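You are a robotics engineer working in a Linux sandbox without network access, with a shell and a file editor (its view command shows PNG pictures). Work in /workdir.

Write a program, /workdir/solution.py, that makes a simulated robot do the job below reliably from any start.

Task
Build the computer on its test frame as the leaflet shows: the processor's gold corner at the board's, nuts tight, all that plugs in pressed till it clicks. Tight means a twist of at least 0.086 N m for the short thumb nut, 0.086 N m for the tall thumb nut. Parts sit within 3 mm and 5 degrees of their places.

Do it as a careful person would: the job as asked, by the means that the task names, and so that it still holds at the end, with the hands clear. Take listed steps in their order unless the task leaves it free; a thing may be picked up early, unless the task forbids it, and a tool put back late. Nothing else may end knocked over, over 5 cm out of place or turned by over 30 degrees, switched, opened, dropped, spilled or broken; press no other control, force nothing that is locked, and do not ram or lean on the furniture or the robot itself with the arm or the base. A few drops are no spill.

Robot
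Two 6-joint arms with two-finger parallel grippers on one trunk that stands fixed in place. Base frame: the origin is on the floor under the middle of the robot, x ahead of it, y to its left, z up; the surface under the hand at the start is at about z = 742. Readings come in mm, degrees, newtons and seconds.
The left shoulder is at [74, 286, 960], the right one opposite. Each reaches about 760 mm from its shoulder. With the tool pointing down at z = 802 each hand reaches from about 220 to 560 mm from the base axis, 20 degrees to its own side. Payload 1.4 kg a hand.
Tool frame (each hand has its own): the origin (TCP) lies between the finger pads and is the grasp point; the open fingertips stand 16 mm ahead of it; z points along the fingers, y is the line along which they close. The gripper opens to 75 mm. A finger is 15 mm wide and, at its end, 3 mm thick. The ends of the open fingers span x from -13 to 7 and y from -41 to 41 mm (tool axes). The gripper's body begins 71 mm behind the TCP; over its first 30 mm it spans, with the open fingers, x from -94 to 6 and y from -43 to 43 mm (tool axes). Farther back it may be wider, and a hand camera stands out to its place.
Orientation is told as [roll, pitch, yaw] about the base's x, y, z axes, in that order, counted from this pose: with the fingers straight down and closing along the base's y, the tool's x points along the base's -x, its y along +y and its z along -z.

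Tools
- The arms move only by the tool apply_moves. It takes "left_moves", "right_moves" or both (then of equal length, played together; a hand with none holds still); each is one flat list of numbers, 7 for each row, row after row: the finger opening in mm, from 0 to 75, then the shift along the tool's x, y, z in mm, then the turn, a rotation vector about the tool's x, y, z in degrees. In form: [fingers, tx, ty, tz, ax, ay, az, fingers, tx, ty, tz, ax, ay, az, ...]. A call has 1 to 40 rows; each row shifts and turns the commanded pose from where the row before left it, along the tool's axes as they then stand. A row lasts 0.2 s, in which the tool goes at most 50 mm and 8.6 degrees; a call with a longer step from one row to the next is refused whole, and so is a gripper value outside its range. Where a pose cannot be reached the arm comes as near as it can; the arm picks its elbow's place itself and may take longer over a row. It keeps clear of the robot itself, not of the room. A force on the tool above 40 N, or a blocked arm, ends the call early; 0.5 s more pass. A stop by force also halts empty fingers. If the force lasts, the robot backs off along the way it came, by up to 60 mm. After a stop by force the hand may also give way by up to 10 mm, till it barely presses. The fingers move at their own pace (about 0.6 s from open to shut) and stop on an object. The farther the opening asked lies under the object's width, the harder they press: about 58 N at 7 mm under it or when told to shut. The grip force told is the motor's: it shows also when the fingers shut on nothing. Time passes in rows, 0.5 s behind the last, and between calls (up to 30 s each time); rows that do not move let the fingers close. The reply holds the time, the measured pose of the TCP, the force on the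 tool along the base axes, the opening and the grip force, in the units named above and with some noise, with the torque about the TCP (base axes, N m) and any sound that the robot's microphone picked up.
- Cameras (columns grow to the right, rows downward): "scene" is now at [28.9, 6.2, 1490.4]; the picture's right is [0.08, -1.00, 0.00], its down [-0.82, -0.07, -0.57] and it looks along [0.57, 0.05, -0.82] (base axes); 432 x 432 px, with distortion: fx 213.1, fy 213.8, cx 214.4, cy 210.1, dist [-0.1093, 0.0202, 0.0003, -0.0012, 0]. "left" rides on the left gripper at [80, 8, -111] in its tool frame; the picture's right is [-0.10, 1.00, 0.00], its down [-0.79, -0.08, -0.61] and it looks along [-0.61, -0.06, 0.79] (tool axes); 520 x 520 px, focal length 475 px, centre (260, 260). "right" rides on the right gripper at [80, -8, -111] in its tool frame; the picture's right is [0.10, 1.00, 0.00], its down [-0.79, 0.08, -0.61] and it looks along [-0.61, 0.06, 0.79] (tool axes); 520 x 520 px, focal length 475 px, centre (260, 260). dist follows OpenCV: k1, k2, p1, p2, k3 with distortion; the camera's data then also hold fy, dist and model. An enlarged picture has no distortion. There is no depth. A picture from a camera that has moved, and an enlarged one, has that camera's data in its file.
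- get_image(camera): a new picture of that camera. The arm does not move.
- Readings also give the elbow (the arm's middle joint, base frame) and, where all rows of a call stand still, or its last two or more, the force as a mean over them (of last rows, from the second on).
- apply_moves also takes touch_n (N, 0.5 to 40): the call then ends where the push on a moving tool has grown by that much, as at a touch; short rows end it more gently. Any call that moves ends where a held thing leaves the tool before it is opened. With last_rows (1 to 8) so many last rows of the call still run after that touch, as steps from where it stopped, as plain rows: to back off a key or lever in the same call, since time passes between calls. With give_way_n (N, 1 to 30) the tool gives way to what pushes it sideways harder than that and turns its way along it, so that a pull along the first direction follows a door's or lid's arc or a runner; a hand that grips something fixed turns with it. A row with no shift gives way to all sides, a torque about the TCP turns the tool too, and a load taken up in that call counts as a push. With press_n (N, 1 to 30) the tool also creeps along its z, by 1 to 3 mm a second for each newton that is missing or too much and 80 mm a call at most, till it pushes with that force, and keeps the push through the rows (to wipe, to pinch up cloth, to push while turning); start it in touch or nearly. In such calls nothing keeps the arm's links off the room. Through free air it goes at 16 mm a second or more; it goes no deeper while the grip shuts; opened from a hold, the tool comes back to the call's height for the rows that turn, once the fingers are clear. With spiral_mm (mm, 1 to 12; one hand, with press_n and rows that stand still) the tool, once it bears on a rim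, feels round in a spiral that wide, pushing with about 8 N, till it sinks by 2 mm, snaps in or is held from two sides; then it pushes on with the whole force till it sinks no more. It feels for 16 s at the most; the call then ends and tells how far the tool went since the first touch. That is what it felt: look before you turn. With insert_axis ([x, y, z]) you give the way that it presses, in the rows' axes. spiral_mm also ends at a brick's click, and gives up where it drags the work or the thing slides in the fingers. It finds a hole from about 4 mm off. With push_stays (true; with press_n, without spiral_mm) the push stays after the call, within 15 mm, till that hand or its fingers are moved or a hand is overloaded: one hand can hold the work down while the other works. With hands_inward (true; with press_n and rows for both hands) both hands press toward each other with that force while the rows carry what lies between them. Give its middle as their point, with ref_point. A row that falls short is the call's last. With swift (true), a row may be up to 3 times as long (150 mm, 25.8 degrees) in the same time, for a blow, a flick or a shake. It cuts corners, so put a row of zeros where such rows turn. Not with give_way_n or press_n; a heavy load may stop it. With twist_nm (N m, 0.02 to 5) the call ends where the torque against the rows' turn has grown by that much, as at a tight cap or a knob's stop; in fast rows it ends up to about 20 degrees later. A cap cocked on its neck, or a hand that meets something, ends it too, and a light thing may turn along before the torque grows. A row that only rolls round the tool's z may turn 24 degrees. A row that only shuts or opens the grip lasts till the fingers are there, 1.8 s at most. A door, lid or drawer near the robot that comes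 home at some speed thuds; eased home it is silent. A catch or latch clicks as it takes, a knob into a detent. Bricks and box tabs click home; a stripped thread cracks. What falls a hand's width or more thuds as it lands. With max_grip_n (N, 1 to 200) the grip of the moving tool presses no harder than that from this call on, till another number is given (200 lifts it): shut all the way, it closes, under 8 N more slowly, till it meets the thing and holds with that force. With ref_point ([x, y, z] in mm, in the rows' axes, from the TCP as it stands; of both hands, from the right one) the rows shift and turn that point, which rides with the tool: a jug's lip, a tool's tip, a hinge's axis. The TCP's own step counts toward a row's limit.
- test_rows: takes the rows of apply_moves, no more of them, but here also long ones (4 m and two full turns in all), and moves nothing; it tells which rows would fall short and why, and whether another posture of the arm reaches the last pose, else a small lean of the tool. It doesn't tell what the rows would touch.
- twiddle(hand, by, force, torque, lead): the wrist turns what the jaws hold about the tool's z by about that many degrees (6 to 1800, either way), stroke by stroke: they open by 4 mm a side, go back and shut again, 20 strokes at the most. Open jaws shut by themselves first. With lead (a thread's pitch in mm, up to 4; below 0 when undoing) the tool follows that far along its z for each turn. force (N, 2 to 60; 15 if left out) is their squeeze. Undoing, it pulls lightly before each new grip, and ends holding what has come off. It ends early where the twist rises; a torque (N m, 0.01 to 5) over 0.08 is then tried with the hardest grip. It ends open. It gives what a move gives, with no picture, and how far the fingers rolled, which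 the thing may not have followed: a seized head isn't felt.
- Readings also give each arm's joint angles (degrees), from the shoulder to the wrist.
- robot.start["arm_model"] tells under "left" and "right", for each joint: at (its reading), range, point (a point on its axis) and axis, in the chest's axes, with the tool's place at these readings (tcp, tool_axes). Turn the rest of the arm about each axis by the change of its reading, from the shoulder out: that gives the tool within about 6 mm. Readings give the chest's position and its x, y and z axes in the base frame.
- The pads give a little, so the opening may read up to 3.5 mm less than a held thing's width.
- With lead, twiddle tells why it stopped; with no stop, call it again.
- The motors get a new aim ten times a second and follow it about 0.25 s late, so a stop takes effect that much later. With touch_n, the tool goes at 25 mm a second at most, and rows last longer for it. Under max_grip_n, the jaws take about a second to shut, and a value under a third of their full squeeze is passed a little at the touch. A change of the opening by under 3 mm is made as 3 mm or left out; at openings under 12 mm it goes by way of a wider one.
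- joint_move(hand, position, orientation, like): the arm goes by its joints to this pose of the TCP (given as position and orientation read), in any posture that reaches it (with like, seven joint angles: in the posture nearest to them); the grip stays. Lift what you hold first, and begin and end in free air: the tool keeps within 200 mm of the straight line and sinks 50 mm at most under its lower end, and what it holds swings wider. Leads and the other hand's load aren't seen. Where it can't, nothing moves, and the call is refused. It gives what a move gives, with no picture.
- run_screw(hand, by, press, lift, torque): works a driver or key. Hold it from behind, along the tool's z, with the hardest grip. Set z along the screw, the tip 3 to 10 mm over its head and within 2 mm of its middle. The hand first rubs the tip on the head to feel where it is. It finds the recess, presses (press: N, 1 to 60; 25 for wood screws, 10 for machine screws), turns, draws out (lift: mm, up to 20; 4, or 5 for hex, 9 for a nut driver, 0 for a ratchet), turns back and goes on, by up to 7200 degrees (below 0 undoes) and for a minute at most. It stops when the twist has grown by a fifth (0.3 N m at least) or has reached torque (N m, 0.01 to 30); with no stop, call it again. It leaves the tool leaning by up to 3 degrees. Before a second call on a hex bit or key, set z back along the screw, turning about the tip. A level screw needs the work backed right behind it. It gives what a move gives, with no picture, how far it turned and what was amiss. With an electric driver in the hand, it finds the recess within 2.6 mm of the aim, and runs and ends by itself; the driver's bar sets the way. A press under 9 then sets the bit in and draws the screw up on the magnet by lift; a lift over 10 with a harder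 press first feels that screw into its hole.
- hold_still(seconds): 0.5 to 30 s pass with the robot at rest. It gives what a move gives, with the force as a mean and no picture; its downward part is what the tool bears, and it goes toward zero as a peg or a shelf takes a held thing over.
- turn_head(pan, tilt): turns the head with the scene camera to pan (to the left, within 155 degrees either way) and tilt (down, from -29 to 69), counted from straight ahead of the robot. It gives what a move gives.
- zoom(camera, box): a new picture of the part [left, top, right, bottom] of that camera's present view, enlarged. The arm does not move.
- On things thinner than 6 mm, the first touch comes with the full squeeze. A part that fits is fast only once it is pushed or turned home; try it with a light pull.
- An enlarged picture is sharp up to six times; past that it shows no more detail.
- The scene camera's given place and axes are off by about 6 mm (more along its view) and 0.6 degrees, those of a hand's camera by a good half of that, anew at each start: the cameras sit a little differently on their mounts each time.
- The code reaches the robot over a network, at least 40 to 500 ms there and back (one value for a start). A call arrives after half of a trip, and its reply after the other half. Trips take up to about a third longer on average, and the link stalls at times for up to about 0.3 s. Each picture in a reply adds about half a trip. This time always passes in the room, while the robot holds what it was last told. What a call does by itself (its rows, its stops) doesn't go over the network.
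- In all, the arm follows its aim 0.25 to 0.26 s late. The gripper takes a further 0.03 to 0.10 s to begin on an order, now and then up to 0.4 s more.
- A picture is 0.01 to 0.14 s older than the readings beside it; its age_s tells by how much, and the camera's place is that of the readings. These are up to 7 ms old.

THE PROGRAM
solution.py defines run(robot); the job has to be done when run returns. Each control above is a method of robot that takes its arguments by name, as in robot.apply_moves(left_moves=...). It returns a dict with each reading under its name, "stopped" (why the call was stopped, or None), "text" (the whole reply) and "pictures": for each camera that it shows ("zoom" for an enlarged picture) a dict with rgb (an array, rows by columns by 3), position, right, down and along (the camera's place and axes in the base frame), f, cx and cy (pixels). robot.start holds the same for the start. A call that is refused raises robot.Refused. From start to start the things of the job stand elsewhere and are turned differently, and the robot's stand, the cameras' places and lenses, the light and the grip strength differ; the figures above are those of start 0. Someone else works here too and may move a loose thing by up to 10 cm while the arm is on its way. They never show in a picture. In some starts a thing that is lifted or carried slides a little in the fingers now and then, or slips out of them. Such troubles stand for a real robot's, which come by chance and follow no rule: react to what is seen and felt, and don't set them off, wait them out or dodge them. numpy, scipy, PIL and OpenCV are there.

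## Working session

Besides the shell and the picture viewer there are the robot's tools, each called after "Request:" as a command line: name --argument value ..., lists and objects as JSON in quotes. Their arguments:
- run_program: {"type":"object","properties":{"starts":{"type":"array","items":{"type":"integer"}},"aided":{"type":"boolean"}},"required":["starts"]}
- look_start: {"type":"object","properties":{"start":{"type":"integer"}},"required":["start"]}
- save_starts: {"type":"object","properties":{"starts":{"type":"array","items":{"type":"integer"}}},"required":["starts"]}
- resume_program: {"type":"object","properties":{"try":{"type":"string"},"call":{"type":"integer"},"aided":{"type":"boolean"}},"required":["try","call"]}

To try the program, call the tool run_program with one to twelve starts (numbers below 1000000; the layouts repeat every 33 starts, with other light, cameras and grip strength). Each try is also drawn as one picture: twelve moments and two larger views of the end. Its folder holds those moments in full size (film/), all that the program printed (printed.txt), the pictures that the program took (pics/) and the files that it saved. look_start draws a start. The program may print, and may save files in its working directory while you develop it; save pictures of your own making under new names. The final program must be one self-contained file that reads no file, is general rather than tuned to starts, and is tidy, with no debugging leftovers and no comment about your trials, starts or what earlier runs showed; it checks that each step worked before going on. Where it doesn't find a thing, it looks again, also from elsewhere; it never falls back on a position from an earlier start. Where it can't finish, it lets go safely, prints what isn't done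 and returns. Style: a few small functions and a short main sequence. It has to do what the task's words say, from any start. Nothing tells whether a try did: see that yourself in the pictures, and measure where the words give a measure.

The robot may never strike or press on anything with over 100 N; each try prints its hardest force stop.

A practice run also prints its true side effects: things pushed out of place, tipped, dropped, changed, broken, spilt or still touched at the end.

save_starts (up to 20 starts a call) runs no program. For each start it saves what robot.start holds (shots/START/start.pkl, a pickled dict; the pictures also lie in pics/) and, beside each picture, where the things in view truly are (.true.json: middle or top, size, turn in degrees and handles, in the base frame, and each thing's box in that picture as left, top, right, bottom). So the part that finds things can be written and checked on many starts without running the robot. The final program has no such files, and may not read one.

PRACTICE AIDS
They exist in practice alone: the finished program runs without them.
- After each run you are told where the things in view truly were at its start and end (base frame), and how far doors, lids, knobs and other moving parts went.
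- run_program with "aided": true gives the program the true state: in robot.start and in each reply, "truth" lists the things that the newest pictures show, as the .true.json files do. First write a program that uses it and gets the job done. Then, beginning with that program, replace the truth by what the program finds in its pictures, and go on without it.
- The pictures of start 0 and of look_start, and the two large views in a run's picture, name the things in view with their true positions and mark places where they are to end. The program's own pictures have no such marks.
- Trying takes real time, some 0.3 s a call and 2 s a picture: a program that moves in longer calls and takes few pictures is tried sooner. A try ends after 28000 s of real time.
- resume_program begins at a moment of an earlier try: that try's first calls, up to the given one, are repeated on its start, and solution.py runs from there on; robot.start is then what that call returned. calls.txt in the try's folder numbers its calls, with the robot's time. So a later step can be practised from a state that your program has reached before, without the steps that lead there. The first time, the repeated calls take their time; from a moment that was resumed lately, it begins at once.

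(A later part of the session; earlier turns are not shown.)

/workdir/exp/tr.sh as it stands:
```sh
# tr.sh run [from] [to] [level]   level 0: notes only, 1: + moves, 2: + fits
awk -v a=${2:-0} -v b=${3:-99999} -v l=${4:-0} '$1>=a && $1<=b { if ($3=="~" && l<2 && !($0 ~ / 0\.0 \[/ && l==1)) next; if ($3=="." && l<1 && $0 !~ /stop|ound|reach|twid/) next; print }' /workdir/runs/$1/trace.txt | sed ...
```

```bash
cd /workdir && python exp/pk.py 027_start14 1 6 17 19 | cut -c1-1100; W=130 bash exp/tr.sh 027_start14 1277 1300 2
```

```text
1 short th: 167(-1.4,2.0,30.8|-0.6,2.1,31.5) 170(-2.2,-0.7,12.1|-1.6,0.1,12.5) * 175(-0.2,-4.3,7.0|0.6,-3.9,7.5) * 178(5.9,-0.7,-0.4|6.5,-0.7,0.5) * 181(5.7,2.2,0.1|6.3,2.3,0.5) 184(5.7,2.0,2.9|6.3,2.3,2.5) * 190(-12.1,3.5,0.2|-10.7,3.8,0.5) * 193(-7.2,0.6,0.3|-6.6,0.9,0.5) * 196(-7.1,0.4,0.3|-6.6,0.9,0.5) 199(-9.6,-4.3,15.5|-8.5,-3.2,15.5) * 205(-0.4,-2.4,6.7|0.5,-1.9,7.5) * 208(1.5,-2.5,7.0|2.5,-1.8,7.5) * 211(-0.9,0.4,4.1|0.4,1.1,4.5) S216(-0.9,0.3,4.1|0.4,1.1,4.5) 
6 coin cel: 556(-0.7,-3.0,24.9|) 559(2.0,-2.8,10.9|) * 563(-1.8,-0.2,5.1|) * 566(-2.7,-0.1,5.0|) * 569(0.7,-0.1,-0.5|) 578(2.1,-0.1,-0.2|) 581(3.8,-0.8,8.1|) * 585(1.2,-1.3,6.6|) * 588(2.4,0.0,1.2|) 597(6.2,-0.2,3.5|) SNAP * 598(4.1,1.2,3.5|) 
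17 boot sti: 1187(0.2,-1.2,33.3|) 1190(0.3,1.5,16.3|) * 1193(-2.3,-6.9,11.2|) * 1196(0.4,3.1,11.6|) * 1199(-0.6,1.0,12.1|) 1208(-0.9,1.2,12.2|) 1211(-0.8,2.2,17.2|) * 1215(0.1,-1.8,9.0|) 1224(-0.2,-2.8,2.7|) * 1227(-0.1,-2.6,3.1|) SNAP 1231(0.7,-5.0,-2.5|) 
19 aerial: 1283(7.2,8.2,23.7|4.6,10.9,25.9) 1285(-0.1,0.0,11.0|0.1,-3.3,13.9) * 1287(-0.4,-1.3,5.1|0.2,-5.3,7.9) * 1289(0.7,-0.5,5.4|1.1,-4.2,7.9) 1296(0.2,0.9,4.9|0.1,-2.3,7.9) * 1298(-1.3,0.8,4.7|0.1,-2.3,7.9) 1302(18.5,30.0,-21.1|16.3,19.3,-19.1) 1304(0.2,-0.7,11.8|1.1,-3.2,13.9) * 1307(-0.1,0.4,5.4|0.1,-3.3,7.9) 1313(0.5,3.9,5.2|-0.1,0.7,7.9) * 1315(3.8,0.7,5.1|-0.1,0.7,7.9) * 1317(-0.5,-0.5,5.2|0.1,-4.3,7.9) 1324(-1.3,0.7,4.2|-2.0,-1.3,7.9) 1326(1.5,-0.1,8.6|-2.0,-1.3,7.9) * 1328(0.1,0.9,4.3|1.1,-4.2,7.9) 1331(10.0,16.4,-9.7|8.7,7.0,-7.1) * 1333(0.3,1.5,5.4|0.1,-2.3,7.9) * 1335(-2.7,-0.3,5.1|0.1,-2.3,7.9) 1340(-1.0,-0.7,26.1|-0.9,-4.3,28.9) 1342(0.1,0.8,10.3|0.1,-3.3,12.9) * 1344(0.2,-0.3,5.3|0.1,-4.3,7.9) 1350(0.1,0.5,4.4|-0.9,-2.3,7.9) * 1352(-1.4,0.7,4.2|-0.9,-2.3,7.9) 1355(9.1,17.9,-10.8|8.7,7.0,-8.1) * 1357(1.1,0.1,5.6|1.1,-3.2,7.9) 1364(0.2,2.4,5.4|-0.0,-0.3,7.9) 1366(3.4,1.5,8.3|-0.0,-0.3,7.9) * 1369(-0.3,0.1,5.2|0.1,-4.3,7.9) 1375(0.2,11.2,-0.1|1.9,2.8,0.9) * 1377(-2.2,-1.1,6.8|1.9,2.8,0.9) * 1379(0.2,-0.9,5.5|0.1,-4.3,6.9) SNAP 1382(1.6,3.0,-2.8|0.1,-2.3,0.9) 
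19 aerial:
1277 t2499  r n7 p[671.9 -362.2 793.6] F[-0.3 0 0.9] g22.1
1278 t2499 ~ 1278 aerial 0.64 [-0.2 -1.4 0.5 0 -0.2 0] 0.1s
1278 t2499 grasp off [-0.8 -0.5 -0.1 -0.1 0.3 -0]
1279 t2500  r n1 p[671.3 -361.1 791.7] F[-4.3 0.8 0.6] g10.0
1280 t2502  r n4 p[669.6 -361.4 833.9] F[0.2 -0.5 -1.5] g10.0
1281 t2509  r n31 p[311.9 -77.1 830] F[-0.3 0.6 2.9] g10.0
1282 t2509 ~ 1282 frame 0.46 [-1.9 0.7 -1.1 -0.1 0.1 0.2] 0.2s
1282 t2509 ~ 1282 left tray 0.60 [-0.4 0.1 -0.2 0 0 0.1] 0.1s
1283 t2509 ~ 1283 frame 0.47 [0 0.1 0 0 0 0] 0.1s
1283 t2509 ~ 1283 aerial 0.62 [-1.6 3.4 -2.3 7.3 2.8 0.1] 0.1s
1283 t2509 off [7.2 8.2 23.7 -6.9 -2.9 0.3]
1284 t2513  r n2 p[317.9 -63.3 818.9] F[0.4 -0.4 2.9] g10.0
1285 t2513 ~ 1285 frame 0.42 [-0.2 0.2 0 0 0 0] 0.4s
1285 t2513 ~ 1285 aerial 0.54 [0 -0.1 0 0.1 0 -0] 0.1s
1285 t2513 off [-0.1 0 11 -0.2 0.2 -0.1]
1286 t2516  r n6 p[319 -62 812.8] F[2.7 0.3 5.5] g10.0
1286 t2516 pecked [-0.6 -0.4 4.2 0.2 0.1 0] [0 0]
1287 t2516 ~ 1287 frame 0.41 [0 -0.4 -0.5 0 0 0] 0.5s
1287 t2516 ~ 1287 aerial 0.52 [0 -0.1 0 0 0 -0] 0.1s
1287 t2516 off [-0.4 -1.3 5.1 0.1 0.1 0.1]
1288 t2518  r n6 p[318.6 -63.4 813.4] F[0.8 -0.1 3.8] g10.0
1288 t2518 pecked [-0.3 0.7 4.8 -0.2 0.1 0] [0.5 0.6]
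1289 t2518 ~ 1289 frame 0.36 [0.9 -0.6 0 0 0 -0] 0.4s
1289 t2518 ~ 1289 aerial 0.54 [0 0 0 0 0 -0] 0.1s
1289 t2518 off [0.7 -0.5 5.4 -0.2 0.1 0.1]
1290 t2521  r n4 p[316.2 -63.3 812.6] F[-6.1 -4.4 8.7] g10.0
1290 t2521 pressed 6 [-2.2 -1.1 -1.4] [-6.1 -4.4 8.7]
1291 t2522  r n4 p[316.1 -64.1 811.6] F[-4.3 -3.2 13.6] g10.0
1291 t2522 pressed 11 [-2.3 -2.1 -2.4] [-4.3 -3.2 13.6]
1292 t2524  r n4 p[316.6 -65.1 811] F[0.8 0.7 16.2] g10.0
1292 t2524 pressed 16 [-1.8 -3.1 -2.9] [0.8 0.7 16.2]
1293 t2525  r n4 p[315.2 -66 810.1] F[-0.1 -2.7 21.3] g10.0
1293 t2525 pressed 21 [-3.3 -4.2 -3.9] [-0.1 -2.7 21.3]
1294 t2527  r n4 p[312.9 -69.3 805.4] F[0.6 0.2 25.2] g10.0
1294 t2527 pressed 26 [-6 -8 -8.6] [0.6 0.2 25.2]
1295 t2528  r n4 p[318.7 -65.4 813.4] F[2.4 0.7 9.6] g10.0
1296 t2528 ~ 1296 frame 0.40 [-0.2 -0.1 -0.4 0 0 0] 0.4s
1296 t2528 ~ 1296 aerial 0.53 [-0.4 0.4 -0.4 0.8 0.4 0.1] 0.2s
1296 t2528 off [0.2 0.9 4.9 -1.2 -0.5 -0.5]
1297 t2531  r n6 p[319.2 -64.2 813.8] F[-1.9 -0.1 3.8] g10.0
1297 t2531 pecked [-0.8 1.5 4.7 -0.2 0.2 0.2] [-0.1 1.1]
1298 t2531 ~ 1298 frame 0.42 [-0.5 0.2 0 0 0 0] 0.4s
1298 t2531 ~ 1298 aerial 0.52 [-0.1 0.4 -0.3 0.5 0.1 -0] 0.1s
1298 t2531 off [-1.3 0.8 4.7 -0.7 0.2 0.2]
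1299 t2533  r n4 p[319.2 -65.5 813.1] F[-0.4 -1.5 8.9] g10.0
1299 t2533 pressed 6 [-0.8 -2 -1.1] [-0.4 -1.5 8.9]
1300 t2535  r n4 p[300.6 -87.6 787.4] F[-1.1 -0.3 0.1] g10.0
1300 t2535 pressed 11 [-22.2 -28.6 -27] [-1.1 -0.3 0.1]
```

```bash
cd /workdir; ls; wc -l src/*.py; ls exp; cat src/85_fit.py
```

```text
exp
mont.py
pics
runs
shots
solution.py
src
start0
   123 src/10_geom.py
    78 src/20_models.py
    86 src/25_parts.py
   204 src/30_vision.py
    56 src/40_kin.py
   230 src/50_world.py
   179 src/55_search.py
    74 src/57_room.py
   153 src/60_arm.py
   163 src/65_bench.py
    79 src/70_find.py
   314 src/75_plan.py
   326 src/80_skills.py
   148 src/85_fit.py
    73 src/90_main.py
  2286 total
ba.py
base.py
build.py
cases.pkl
cases.py
dev.py
drop.py
drops_a.pkl
drops_b.pkl
e1.py
e2.py
e3.py
e4.py
e5.py
e6.py
ed.py
fake.py
fing.pkl
fk.sh
ins
lay0.pkl
lay1.pkl
lay10.pkl
lay11.pkl
lay12.pkl
lay13.pkl
lay14.pkl
lay15.pkl
lay16.pkl
lay17.pkl
lay18.pkl
lay19.pkl
lay2.pkl
lay3.pkl
lay4.pkl
lay5.pkl
lay6.pkl
lay7.pkl
lay8.pkl
lay9.pkl
ltray.pkl
mkcal.py
mkcases.py
mod1.py
mod2.py
ms.py
mv.py
new0.pkl
new1.pkl
new10.pkl
new11.pkl
new2.pkl
new3.pkl
new4.pkl
new5.pkl
new6.pkl
new7.pkl
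new8.pkl
new9.pkl
off.py
par.sh
pk.py
poses.pkl
probe_pts.pkl
r1.py
r2.py
r3.py
r4.py
r5.py
r6.py
r7.py
rp.py
rp_watch.py
rpall.sh
rs.py
rtray.pkl
scam.pkl
show.py
src_v1
src_v2
src_v3
src_v4
src_v5
src_v6
sum.py
t_cand.py
t_drop.py
t_dropview.py
t_fake.py
t_noway.py
t_plan.py
t_shove.py
t_spot.py
t_survey.py
t_survey.sh
te.py
tr.sh
tt.py
u.py
v.py
wt.py


# ---------------------------------------------------------------- fitting parts

def offset(part, parent, seat):
    """How far a part is beside its seat, and how far the points of its underside are above their places there."""
    pose = inv(parent.pose()) @ part.pose()
    return (pose - seat)[:2, 3], (apply(pose, part.kind.sole) - apply(seat, part.kind.sole))[:, 2]


def sits(part, parent, seat):
    """Whether a part that does not plug in has gone down over its posts or into its socket; a nut, as far as its thread."""
    beside, above = offset(part, parent, seat)
    if part.kind in NUTS:
        return norm(beside) < 2.5 and above.max() < part.kind.entry - max(.5, norm(beside) - .3)
    return norm(beside) < 2.5 and above.max() < min(part.kind.entry - 1, 3)


def press(bench, part, parent, seat):
    """Presses a held part down; one that plugs in, harder and harder until it clicks or goes astray."""
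    arm, clicks, start = part.holder(), bench.clicks, part.place()
    goal = shift(z=-offset(part, parent, seat)[1].mean()) @ arm.pose()
    for force in range(6, 32, 5) if part.kind.clicks else [5]:
        able = arm.push(goal, -force * Z, start)
        note('  pressed', force, part.place() - start, arm.force)
        if bench.clicks > clicks or not able or norm((part.place() - start)[:2]) > 3 + force / 10 + part.kind.entry / 5:
            break
    if part.kind.clicks and bench.clicks <= clicks:
        arm.push(arm.pose(), -Z, start)
        part.unsettle()


def insert(bench, part, parent, seat):
    """Dips a held part into its seat until it goes in, and presses it home. Gives the arms that watch."""
    arm, entry, clicks, aside, rim = part.holder(), part.kind.entry, bench.clicks, np.zeros(2), 0

    def tool(height):
        return parent.pose() @ shift(*aside, entry + height) @ seat @ inv(part.local)

    def watch():
        seen = bench.clicks > clicks or bench.examine(watchers, part, parent, seat)
        note('  off', step_to(seat, inv(parent.pose()) @ part.pose()))
        return seen

    def home():
        return bench.clicks > clicks if part.kind.clicks else sits(part, parent, seat)

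    arm.other().park()
    arm.travel(tool(20))
    bench.look(arm)
    watchers = post_watcher(bench, part, tool(4) @ part.local)
    if not watch() and len(watchers) > 1:
        part.stray = True
        raise Trouble(f'the {part.name} is not seen in the hand')
    for attempt in range(9):
        if attempt % 3 == 0:
            arm.glide(tool(5 + rim))
            watch()
            arm.reach(tool(3 + rim), 2.5)
        arm.land([tool(3 + rim)] * 2 + [tool(-1.5)], 3, part.place())
        note('  pecked', step_to(seat, inv(parent.pose()) @ part.pose()), aside)
        part.loosen((.2, .1, .3, .2, .7, .2), arm.pose(), arm.place())
        parent.loosen((.2, .2, 0, 0, 0, .05))
        watch()
        beside, above = offset(part, parent, seat)
        rim = np.clip(above.mean() - entry, 0, 6)
        if not home() and part.kind not in NUTS and norm(beside) < 3.5 and above.mean() < entry + (.7 + attempt if norm(beside) < 1.3 else -1.5):
            press(bench, part, parent, seat)
            watch()
        if home():
            return watchers
        aside = (aside - .45 * beside + apply(turn(z=137.5 * (attempt + 9 * bench.attempt)), (.3 + .1 * attempt) * X)[:2]).clip(-2.5, 2.5)
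    raise Trouble(f'the {part.name} did not go into its seat')


def fit_part(bench, part, parent, seat):
    """Puts a part on its seat and makes sure that it is there."""
    if part.stray:
        find(bench, part)
    if part.kind.clicks or part.holder() or not sits(part, parent, seat):
        seat = bring(bench, part, parent, seat)
        watchers = insert(bench, part, parent, seat)
        part.fitted, clicks = part.kind.clicks, bench.clicks
        let_go(bench, part, parent)
        if part.kind.clicks:
            part.fitted = bench.clicks >= clicks
        else:
            views = bench.examine(watchers, part, parent, seat)
            note('  seated', step_to(seat, part.local))
            part.fitted = bool(views) and sits(part, parent, seat) and not part.turn_round(views, .3)
        if not part.fitted:
            part.stray = True
            raise Trouble(f'the {part.name} does not sit')
    part.fitted = True


def strokes_for(bench, part, pose):
    """An arm, its opening and its tool's poses, against the nut's seat, through the best stroke that turns the nut clockwise."""
    heights, head, found = bench.heights(part, *bench.arms), shift(z=part.kind.points[:, 2].max() - 2.5), []
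    for arm, pitch, opening in itertools.product(bench.arms, (-14, 0, -25, -32), (30, 24)):
        tools = np.array([head @ turn(z=-a) @ turn(y=pitch) @ OVER @ shift(z=4 - TIP) for a in np.arange(0, 360, 7.2)])
        cost = reach_cost(arm, pose @ tools, heights, [opening]) + abs(pitch + 14) / 50 + (30 - opening) / 10
        for count, first in itertools.product(range(7, 32, 2), range(len(tools))):
            chosen = (first + np.arange(count)) % len(tools)
            found.append((cost[chosen].max() + 60 / count, arm, opening, tools[chosen]))
    cost, *best = min(found, key=lambda f: f[0])
    note('  tighten', cost, best[0].side, best[1], len(best[2]), 180 - tilt_of(best[2][0]))
    if not np.isfinite(cost):
        raise Trouble(f'no hand can turn the {part.name}')
    return best


def stroke(part, arm, opening, poses, test):
    """Turns a nut through one stroke and goes back. With test, tells whether it resisted a twist above the one asked for."""
    def turn_through(way, **options):
        return arm.follow(arm.led(way) + lead(arm.side, way, -2 * Z, part.place()), **options)

    arm.reach(poses[0], 2)
    arm.grip(0, 45)
    if not 12 < arm.gap < 18:
        part.fitted, part.stray = False, True
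        raise Trouble(f'the fingers missed the {part.name}')
    way = arm.joints_at(poses)
    resisted = test and bool(turn_through(way[1:4], expected='torque grew', twist_nm=.1)['stopped'])
    way = way[:9:2] if resisted else way[::2]
    turn_through(way[1 + test:], swift=True)
    note('  stroke', test, resisted, step_to(arm.pose_at(way[-1]), arm.pose()), arm.gap)
    arm.opening = opening
    arm.move(way[::-1], [arm.aim], swift=True, max_grip_n=200)
    return resisted


def tighten(bench, part, parent, seat):
    """Turns a nut down on its post until it is so tight that the fingers slip on it and it twice resists the test."""
    arm, opening, tools = strokes_for(bench, part, parent.pose() @ seat)
    arm.other().park()
    arm.opening, resisted = opening, 0
    for go, height in ((arm.travel, 30), (arm.glide, 16)):
        go(shift(z=height) @ parent.pose() @ seat @ tools[0])
        bench.look(arm)
    for count, turned in enumerate(np.arange(0, 6000, 7.2 * (len(tools) - 1))):
        if count % 4 == 3:
            bench.look(arm)
        resisted = resisted + 1 if stroke(part, arm, opening, parent.pose() @ seat @ tools, bool(turned > 1700)) else 0
        if resisted == 2:
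            return arm.lift(40)
    part.fitted, part.stray = False, True
    raise Trouble(f'the {part.name} does not get tight')
```

```bash
cd /workdir; cat src/80_skills.py src/90_main.py
```

```text
# ---------------------------------------------------------------- looking closely

def outlooks(arm, points, heights, distances, pitches):
    """Tool poses in which the arm's camera faces some points: the poses, their costs, the camera's offsets and the lines of sight."""
    targets = [shift(*-apply(shift(80, 0, -111) @ turn(y=-27), distance * Z)) for distance in distances]
    poses = np.array([shift(*points.mean(0)) @ turn(z=yaw) @ turn(x=sway) @ turn(y=pitch) @ OVER @ target
                      for yaw in range(0, 360, 15) for sway in (-30, 0, 30) for pitch in pitches for target in targets])
    cost = reach_cost(arm, shift(z=-20) @ poses, heights, [75])
    cost += np.random.default_rng(arm.bench.attempt).random(len(cost)) * min(arm.bench.attempt, 3)
    poses, cost = poses[np.isfinite(cost)], cost[np.isfinite(cost)]
    eyes = (poses @ arm.camera.local)[:, :3, 3]
    lines, blocked = heights.sight(points, eyes)
    return poses, cost + 4 * blocked, eyes - points.mean(0), lines


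def viewpoints(bench, arms, point, count, distance):
    """One of the arms and tool poses from which its camera sees a point, from well different sides."""
    heights, found = bench.heights(*bench.arms), []
    for arm in arms:
        poses, cost, eyes, _ = outlooks(arm, (point + 4 * Z)[None], heights, (distance, distance + 65), (-40, -20, 0, 20))
        if len(poses):
            cost, total, chosen = cost + norm(eyes, axis=1) / 60 + 3 * (.7 - unit(eyes)[:, 2]).clip(0), 0, []
            for _ in range(count):
                total, chosen = total + cost.min(), chosen + [poses[cost.argmin()]]
                cost = cost + 12 * (unit(eyes) @ unit(eyes[cost.argmin()]) - .4).clip(0)
            found.append((total, arm, chosen))
    return min(found, key=lambda f: f[0], default=(0, None, []))[1:]


def look_from(arm, pose):
    arm.opening = 75
    arm.travel(pose)
    return arm.bench.look(arm)


def calibrate(bench, arms):
    """Has each of these hands look at the frame and at its tray, to learn anew where it truly is."""
    for arm in arms:
        arm.other().park()
        arm.forget()
        arm.misses, tray = 0, bench.trays[bench.arms.index(arm)]
        for thing, count in ((bench.frame, 2), (tray, 1)):
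            for pose in viewpoints(bench, [arm], apply(thing.pose(), thing.solids[0].points.mean(0)), count, 380)[1]:
                look_from(arm, pose)


def post_watcher(bench, part, pose):
    """Sends the free hand to where it sees a held part at this pose from the side. Gives the arms that can then see it."""
    arm, other, tool, points = part.holder(), part.holder().other(), pose @ inv(part.local), apply(pose, part.kind.dots)
    points = points[np.argsort(points[:, 2])[np.linspace(0, len(points) // 2, 10).astype(int)]]
    poses, cost, eyes, lines = outlooks(other, points, bench.heights(part, *bench.arms), (300, 380, 465), (-45, -30, -15, 0))
    hidden = np.any([distance_to(solids, apply(inv(at), lines)) < 2 for solids, at in gripper(tool, arm.gap)], (0, 3))
    cost += (4 * hidden.mean(1) + norm(eyes, axis=1) / 200 - 1.5 * (unit(eyes) @ tool[:3, 1]) ** 2
             + 3 * (unit(eyes) @ unit((tool @ arm.camera.local)[:3, 3] - points.mean(0))) ** 2)
    order = np.argsort(cost)
    for k in order[apart((arm.shoulder, tool), (other.shoulder, poses[order])) > 200][:40]:
        way = np.array([other.pose_at(joints) for joints in other.route(poses[k])[::-3]])
        if apart((arm.shoulder, tool), (other.shoulder, way)).min() > 200 and clearance(tool[None], 75, way, 75, 7).min() > 45:
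            note('  watcher', cost[k], eyes[k])
            look_from(other, poses[k])
            return other, arm
    return arm,


def inspect(bench, part):
    """Looks at a stray part from two sides and finds anew how it lies, there or nearby. Tells whether it is found."""
    for _ in range(3):
        middle, size, wide, close = part.middle(), part.kind.size, [], []
        arm, poses = viewpoints(bench, bench.arms, middle, 2, max(190, 1.65 * size + 60))
        for pose in poses:
            arm.other().park()
            wide.append(look_from(arm, pose))
            close.append(bench.picture(arm, middle + (size / 2 + 18) * np.r_[np.eye(3), -np.eye(3)]))
        if close and spot(bench, part, close, middle, 18 + size / 6):
            part.turn_round(close, 0)
            if False not in bench.world.observe(part, close[-1]):
                part.stray = False
                return True
        if not (wide and spot(bench, part, wide, middle, 115)):
            break
    return False


def find(bench, part):
    """Makes sure where a stray part is: about where it was, else wherever the head or a hand sees it."""
    last, (x, y, z) = part.middle(), bench.table.place()
    if part.solids and bench.attempt % 3 < 2 and inspect(bench, part):
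        return
    part.solids = None
    survey(bench)
    if part.solids and inspect(bench, part):
        return
    for point in sorted(grid(x + 60, x + MAT_DEPTH, y - MAT_WIDTH + 70, y, 170, z), key=lambda point: norm(point - last)):
        arm, poses = viewpoints(bench, bench.arms, point, 1, 330)
        for pose in poses:
            arm.other().park()
            part.solids = None
            if spot(bench, part, [look_from(arm, pose)], point, 115) and inspect(bench, part):
                return
    part.solids = None
    raise Trouble(f'the {part.name} is not in sight')


# ---------------------------------------------------------------- taking parts, passing them on and setting them down

def close_on(bench, part, hold):
    """Shuts the fingers on a part, which from then on moves with the hand."""
    arm = hold.arm
    arm.grip(0)
    if not max(hold.width - 4.5, 1) < arm.gap < hold.width + 1.5:
        part.stray = not part.holder()
        raise Trouble(f'the fingers missed the {part.name}')
    part.hand_to(arm)
    part.loosen((.3, 2, .3, 3, 1, 3), arm.pose(), arm.place())
    bench.world.impose(part, arm, arm.pose() @ inv(hold.tool), (50, .15, 50, .4, 50, .4), arm.pose() @ shift(z=8))
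    arm.load = part


def take(bench, part, hold):
    """Picks a part up."""
    arm = hold.arm

    def grasp(height):
        tool = part.pose() @ hold.tool
        return shift(*height * (Z - tool[2, 1] * tool[:3, 1])) @ tool

    arm.other().park()
    arm.opening = opening_for(hold.width)
    tips = np.concatenate(hand_dots(arm.opening)[:2])
    out = way_out(apply(grasp(0), tips))
    above = 3 - bench.heights(bench.chest, *bench.arms).headroom(np.array([grasp(0), out @ grasp(0)]), tips, 6).min().clip(max=0)
    arm.travel(out @ grasp(above + 25))
    bench.look(arm)
    views = bench.examine([arm], part)
    if not views or part.turn_round(views, .3):
        part.stray = True
        raise Trouble(f'the {part.name} is not as it was')
    arm.glide(out @ grasp(above))
    bench.examine([arm], part)
    arm.reach(out @ grasp(above), 2.5)
    arm.glide(grasp(above), grasp(-.7))
    bench.examine([arm], part)
    arm.reach(grasp(-.7), 1.5, 1)
    if step_to(grasp(0), arm.pose())[2] > 3:
        part.stray = True
        raise Trouble(f'the fingers do not get down beside the {part.name}')
    arm.reach(grasp(-.7), 1.5, 2)
    if bench.heights(part, bench.chest, *bench.arms).headroom(grasp(0)[None], tips, 0)[0] < 2:
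        arm.land([arm.pose()], 1.5, arm.tip())
    note('  grasp off', step_to(grasp(0), arm.pose()))
    close_on(bench, part, hold)
    arm.lift(45)


def pass_on(bench, part, hold, meeting):
    """Passes a part from the hand that holds it to the other."""
    giver, taker = part.holder(), hold.arm
    taker.park()
    giver.travel(meeting @ inv(part.local))
    bench.examine([giver], part)
    taker.opening = opening_for(hold.width)
    taker.travel(part.pose() @ hold.tool @ shift(z=-100))
    try:
        for back in (45, 22, 0):
            taker.glide(part.pose() @ hold.tool @ shift(z=-back))
            if not bench.examine([taker, giver], part) and back == 45:
                part.stray = True
                raise Trouble(f'the {part.name} is not seen in the hand')
        taker.reach(part.pose() @ hold.tool, 1.5)
        note('  pass off', step_to(part.pose() @ hold.tool, taker.pose()))
        close_on(bench, part, hold)
    finally:
        free = giver if taker.load else taker
        free.release()
        free.glide(free.pose() @ shift(z=-100))
        free.park()


def fetch(bench, part, way):
    if not part.holder():
        take(bench, part, way.holds[0])
    if way.meeting is not None:
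        pass_on(bench, part, way.holds[1], way.meeting)


def let_go(bench, part, parent):
    """Opens the hand without a push on the part, which stays on the parent, and draws the hand up."""
    arm = part.holder()
    part.hand_to(parent)
    part.loosen((.7, .7, .7, 1.5, 1.5, 1.5))
    arm.load = None
    arm.push(arm.pose(), -Z, part.place())
    arm.release()
    arm.lift(50)


def set_down(bench, part, pose):
    arm = part.holder()
    arm.other().park()
    arm.travel(shift(z=25) @ pose @ inv(part.local))
    bench.look(arm)
    bench.examine([arm], part)
    arm.glide(shift(z=6) @ pose @ inv(part.local))
    arm.land([shift(z=-1) @ pose @ inv(part.local)], 2, part.middle())
    part.stray = True
    let_go(bench, part, None)


def put_aside(bench, part, kept_free=()):
    """Takes a part to a free place, not under any of these poses of the frame."""
    note('aside', part.name)
    if part.stray:
        find(bench, part)
    part.level()
    way = Planner(bench, part).to_rest(kept_free)
    fetch(bench, part, way)
    set_down(bench, part, way.goal)


def shove(bench, part):
    """Pushes or drags a part with shut fingertips to a freer place."""
    arm, pose, move, force, end = shove_for(bench, part)
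    tool, arm.opening = inv(part.pose()) @ pose, 40
    arm.other().park()
    arm.travel(shift(z=45) @ pose)
    bench.look(arm)
    bench.examine([arm], part)
    arm.grip(0)
    start, part.stray = part.pose() @ tool, True
    arm.reach(shift(z=part.middle()[2] - apply(start, TIP * Z)[2] + 20) @ start, 2)
    arm.land([start], force, arm.tip())
    for share in np.linspace(0, 1, int(norm(move) / 15) + 2)[1:]:
        goal = shift(*share * move) @ start
        if not arm.push(goal, (1 + force / 2) * unit(move) - force * Z, arm.tip()) or norm(step_to(arm.pose(), goal)[:2]) > 25:
            break
    part.put(None, about(part.place(), share * step_to(part.pose(), end)) @ part.pose(), (3,) * 6, stray=True)
    arm.push(arm.pose(), 0 * Z, arm.tip())
    arm.lift(45)
    arm.release()


def make_room(bench, part):
    """Takes away the loose neighbour that most keeps the hands from a part or, if that does not help, shoves the part."""
    def cost(other):
        planner = Planner(bench, part, without=other)
        return planner.least(planner.start)

    if part.holder():
        return put_aside(bench, part)
    near = [other for other in bench.parts if other.solids and not other.fitted and 0 < norm(other.middle() - part.middle()) < 250]
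    other = min(near, key=lambda other: cost(other) + other.kind.weight / 4, default=None)
    if cost(other) < cost(None) - .3 and bench.attempt % 3 < 2:
        return put_aside(bench, other, [shift(*part.place())])
    shove(bench, part)


def bring(bench, part, parent, seat):
    """Gets a part into a hand that can take it to its seat. Gives the seat, turned as suits that hand."""
    for fair in (10, 15, 25, 50):
        if part.stray:
            find(bench, part)
        part.level()
        goal = parent.pose() @ seat
        way = Planner(bench, part, goal).to_seat(fair)
        if not np.isfinite(way.cost):
            make_room(bench, part)
            continue
        note('way', [(h.arm.side, h.width, h.tool[:3, 3], round(180 - tilt_of(part.pose() @ h.tool))) for h in way.holds], way.cost, way.goal[:3, 3])
        fetch(bench, part, way)
        if norm(way.goal[:3, 3] - goal[:3, 3]) < 1:
            return seat @ inv(goal) @ way.goal
        set_down(bench, part, way.goal)
    raise Trouble(f'the {part.name} does not come to hand')


# ---------------------------------------------------------------- drawing the frame within reach

def draw_frame(bench, move):
    """Draws the frame over the mat with both hands, pulling the harder the more it lags."""
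    frame, pair = bench.frame, handles(bench, move)
    note('handles', move, [(h.width, h.tool[:3, 3], round(180 - tilt_of(h.tool))) for h in pair])
    bench.arms[1].park()
    for arm, tool, width in pair:
        arm.opening = opening_for(width + 2)
        for go, height in ((arm.travel, 45), (arm.glide, 20)):
            go(shift(z=height) @ frame.pose() @ tool)
            bench.look(arm)
        arm.reach(frame.pose() @ tool, 2)
    for arm in bench.arms:
        arm.grip(0)
    if not all(width - 4.5 < arm.gap < width + 2 for arm, _, width in pair):
        raise Trouble('the fingers missed the frame')
    starts, before, pulls = [arm.pose() for arm in bench.arms], np.array([arm.tip() for arm in bench.arms]), [6 * unit(move)] * 2
    for share in np.r_[np.linspace(0, 1, int(norm(move) / 20) + 2)[1:], 1, 1]:
        aims = [arm.joints_at(shift(*share * move) @ start) + arm.bias + lead(arm.side, arm.joints, pull, arm.tip())
                for arm, start, pull in zip(bench.arms, starts, pulls)]
        bench.play({arm: np.linspace(arm.aim, aim, 5)[1:] for arm, aim in zip(bench.arms, aims)})
        after = np.array([arm.tip() for arm in bench.arms])
        lags = (before + share * move - after) * [1, 1, 0]
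        pulls = (pulls + .05 * lags).clip(-13, 13)
        if share == 1 and norm(lags, axis=1).max() < 5:
            break
    note('  lag', *lags, *pulls)
    angle = np.degrees(np.arcsin(np.cross(unit(before[1] - before[0]), unit(after[1] - after[0]))[2]))
    frame.local = about(before.mean(0), np.r_[(after - before).mean(0)[:2], 0, 0, 0, angle]) @ frame.local
    frame.loosen((3, 3, .2, .05, .05, 1.5))
    for arm in bench.arms:
        arm.push(arm.pose(), 0 * Z, arm.tip())
        arm.release()
    for arm in bench.arms:
        arm.lift(60)
        bench.look(arm)


def bring_frame_near(bench):
    """Clears the frame's way and draws it nearer, as long as that helps."""
    for _ in range(3):
        move = best_move(bench)
        if not move.any() or bench.attempt > 3:
            return
        for part in bench.parts:
            if part.holder() or part.solids and not part.parent and swept(bench, part, move[None])[0]:
                put_aside(bench, part, [shift(*share * move) @ bench.frame.pose() for share in (.25, .5, .75, 1)])
        draw_frame(bench, move)


# ---------------------------------------------------------------- the job

TRIES = 8


def mount(bench, part, parent, seat):
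    """One step of the leaflet."""
    if not part.fitted:
        fit_part(bench, part, parent, seat)
    part.settle(parent, seat, (.5, .5, .2, .05, .05, .25))
    if part.kind in NUTS:
        tighten(bench, part, parent, seat)


def recover(bench):
    """After some trouble, gets both hands clear, with what they still hold, and looks over the table."""
    for arm in bench.arms:
        if not arm.load:
            arm.release()
    for arm in bench.arms:
        if arm.place()[2] < 900 or arm.adrift:
            arm.lift(40)
    if bench.attempt % 3 == 0 or not any(arm.load for arm in bench.arms):
        survey(bench)
    calibrate(bench, [arm for arm in bench.arms if not arm.load and (arm.misses or bench.attempt % 3 == 0)])
    for arm in bench.arms:
        if arm.load and arm.load.stray:
            arm.load.stray = False
            put_aside(bench, arm.load)


def persist(action, bench, *arguments):
    """Does something, and tries again after any trouble."""
    for bench.attempt in range(TRIES):
        try:
            if bench.attempt:
                recover(bench)
            return action(bench, *arguments)
        except Exception as trouble:
            note('TROUBLE', trouble if isinstance(trouble, Trouble) else traceback.format_exc()[-600:].replace('\n', ' '))
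            if bench.attempt == TRIES - 1:
                raise


def stand_down(bench):
    """Sets down what a hand still holds and takes both hands away."""
    for arm in bench.arms:
        if arm.load:
            put_aside(bench, arm.load)
    for arm in bench.arms:
        arm.park()


def run(robot):
    bench, steps = Bench(robot), list(STEPS)
    try:
        bench.face_table()
        persist(survey, bench)
        persist(calibrate, bench, bench.arms)
        persist(bring_frame_near, bench)
        while steps:
            kind, on_board, seat = steps[0]
            part = next(part for part in bench.parts if part.kind is kind and not part.fitted)
            persist(mount, bench, part, bench.board if on_board else bench.frame, seat)
            steps.pop(0)
    except Exception as trouble:
        print(f'Stopped: {trouble}. Not fitted:', ', '.join(kind.name for kind, _, _ in steps))
            recover(bench)
        persist(stand_down, bench)
```

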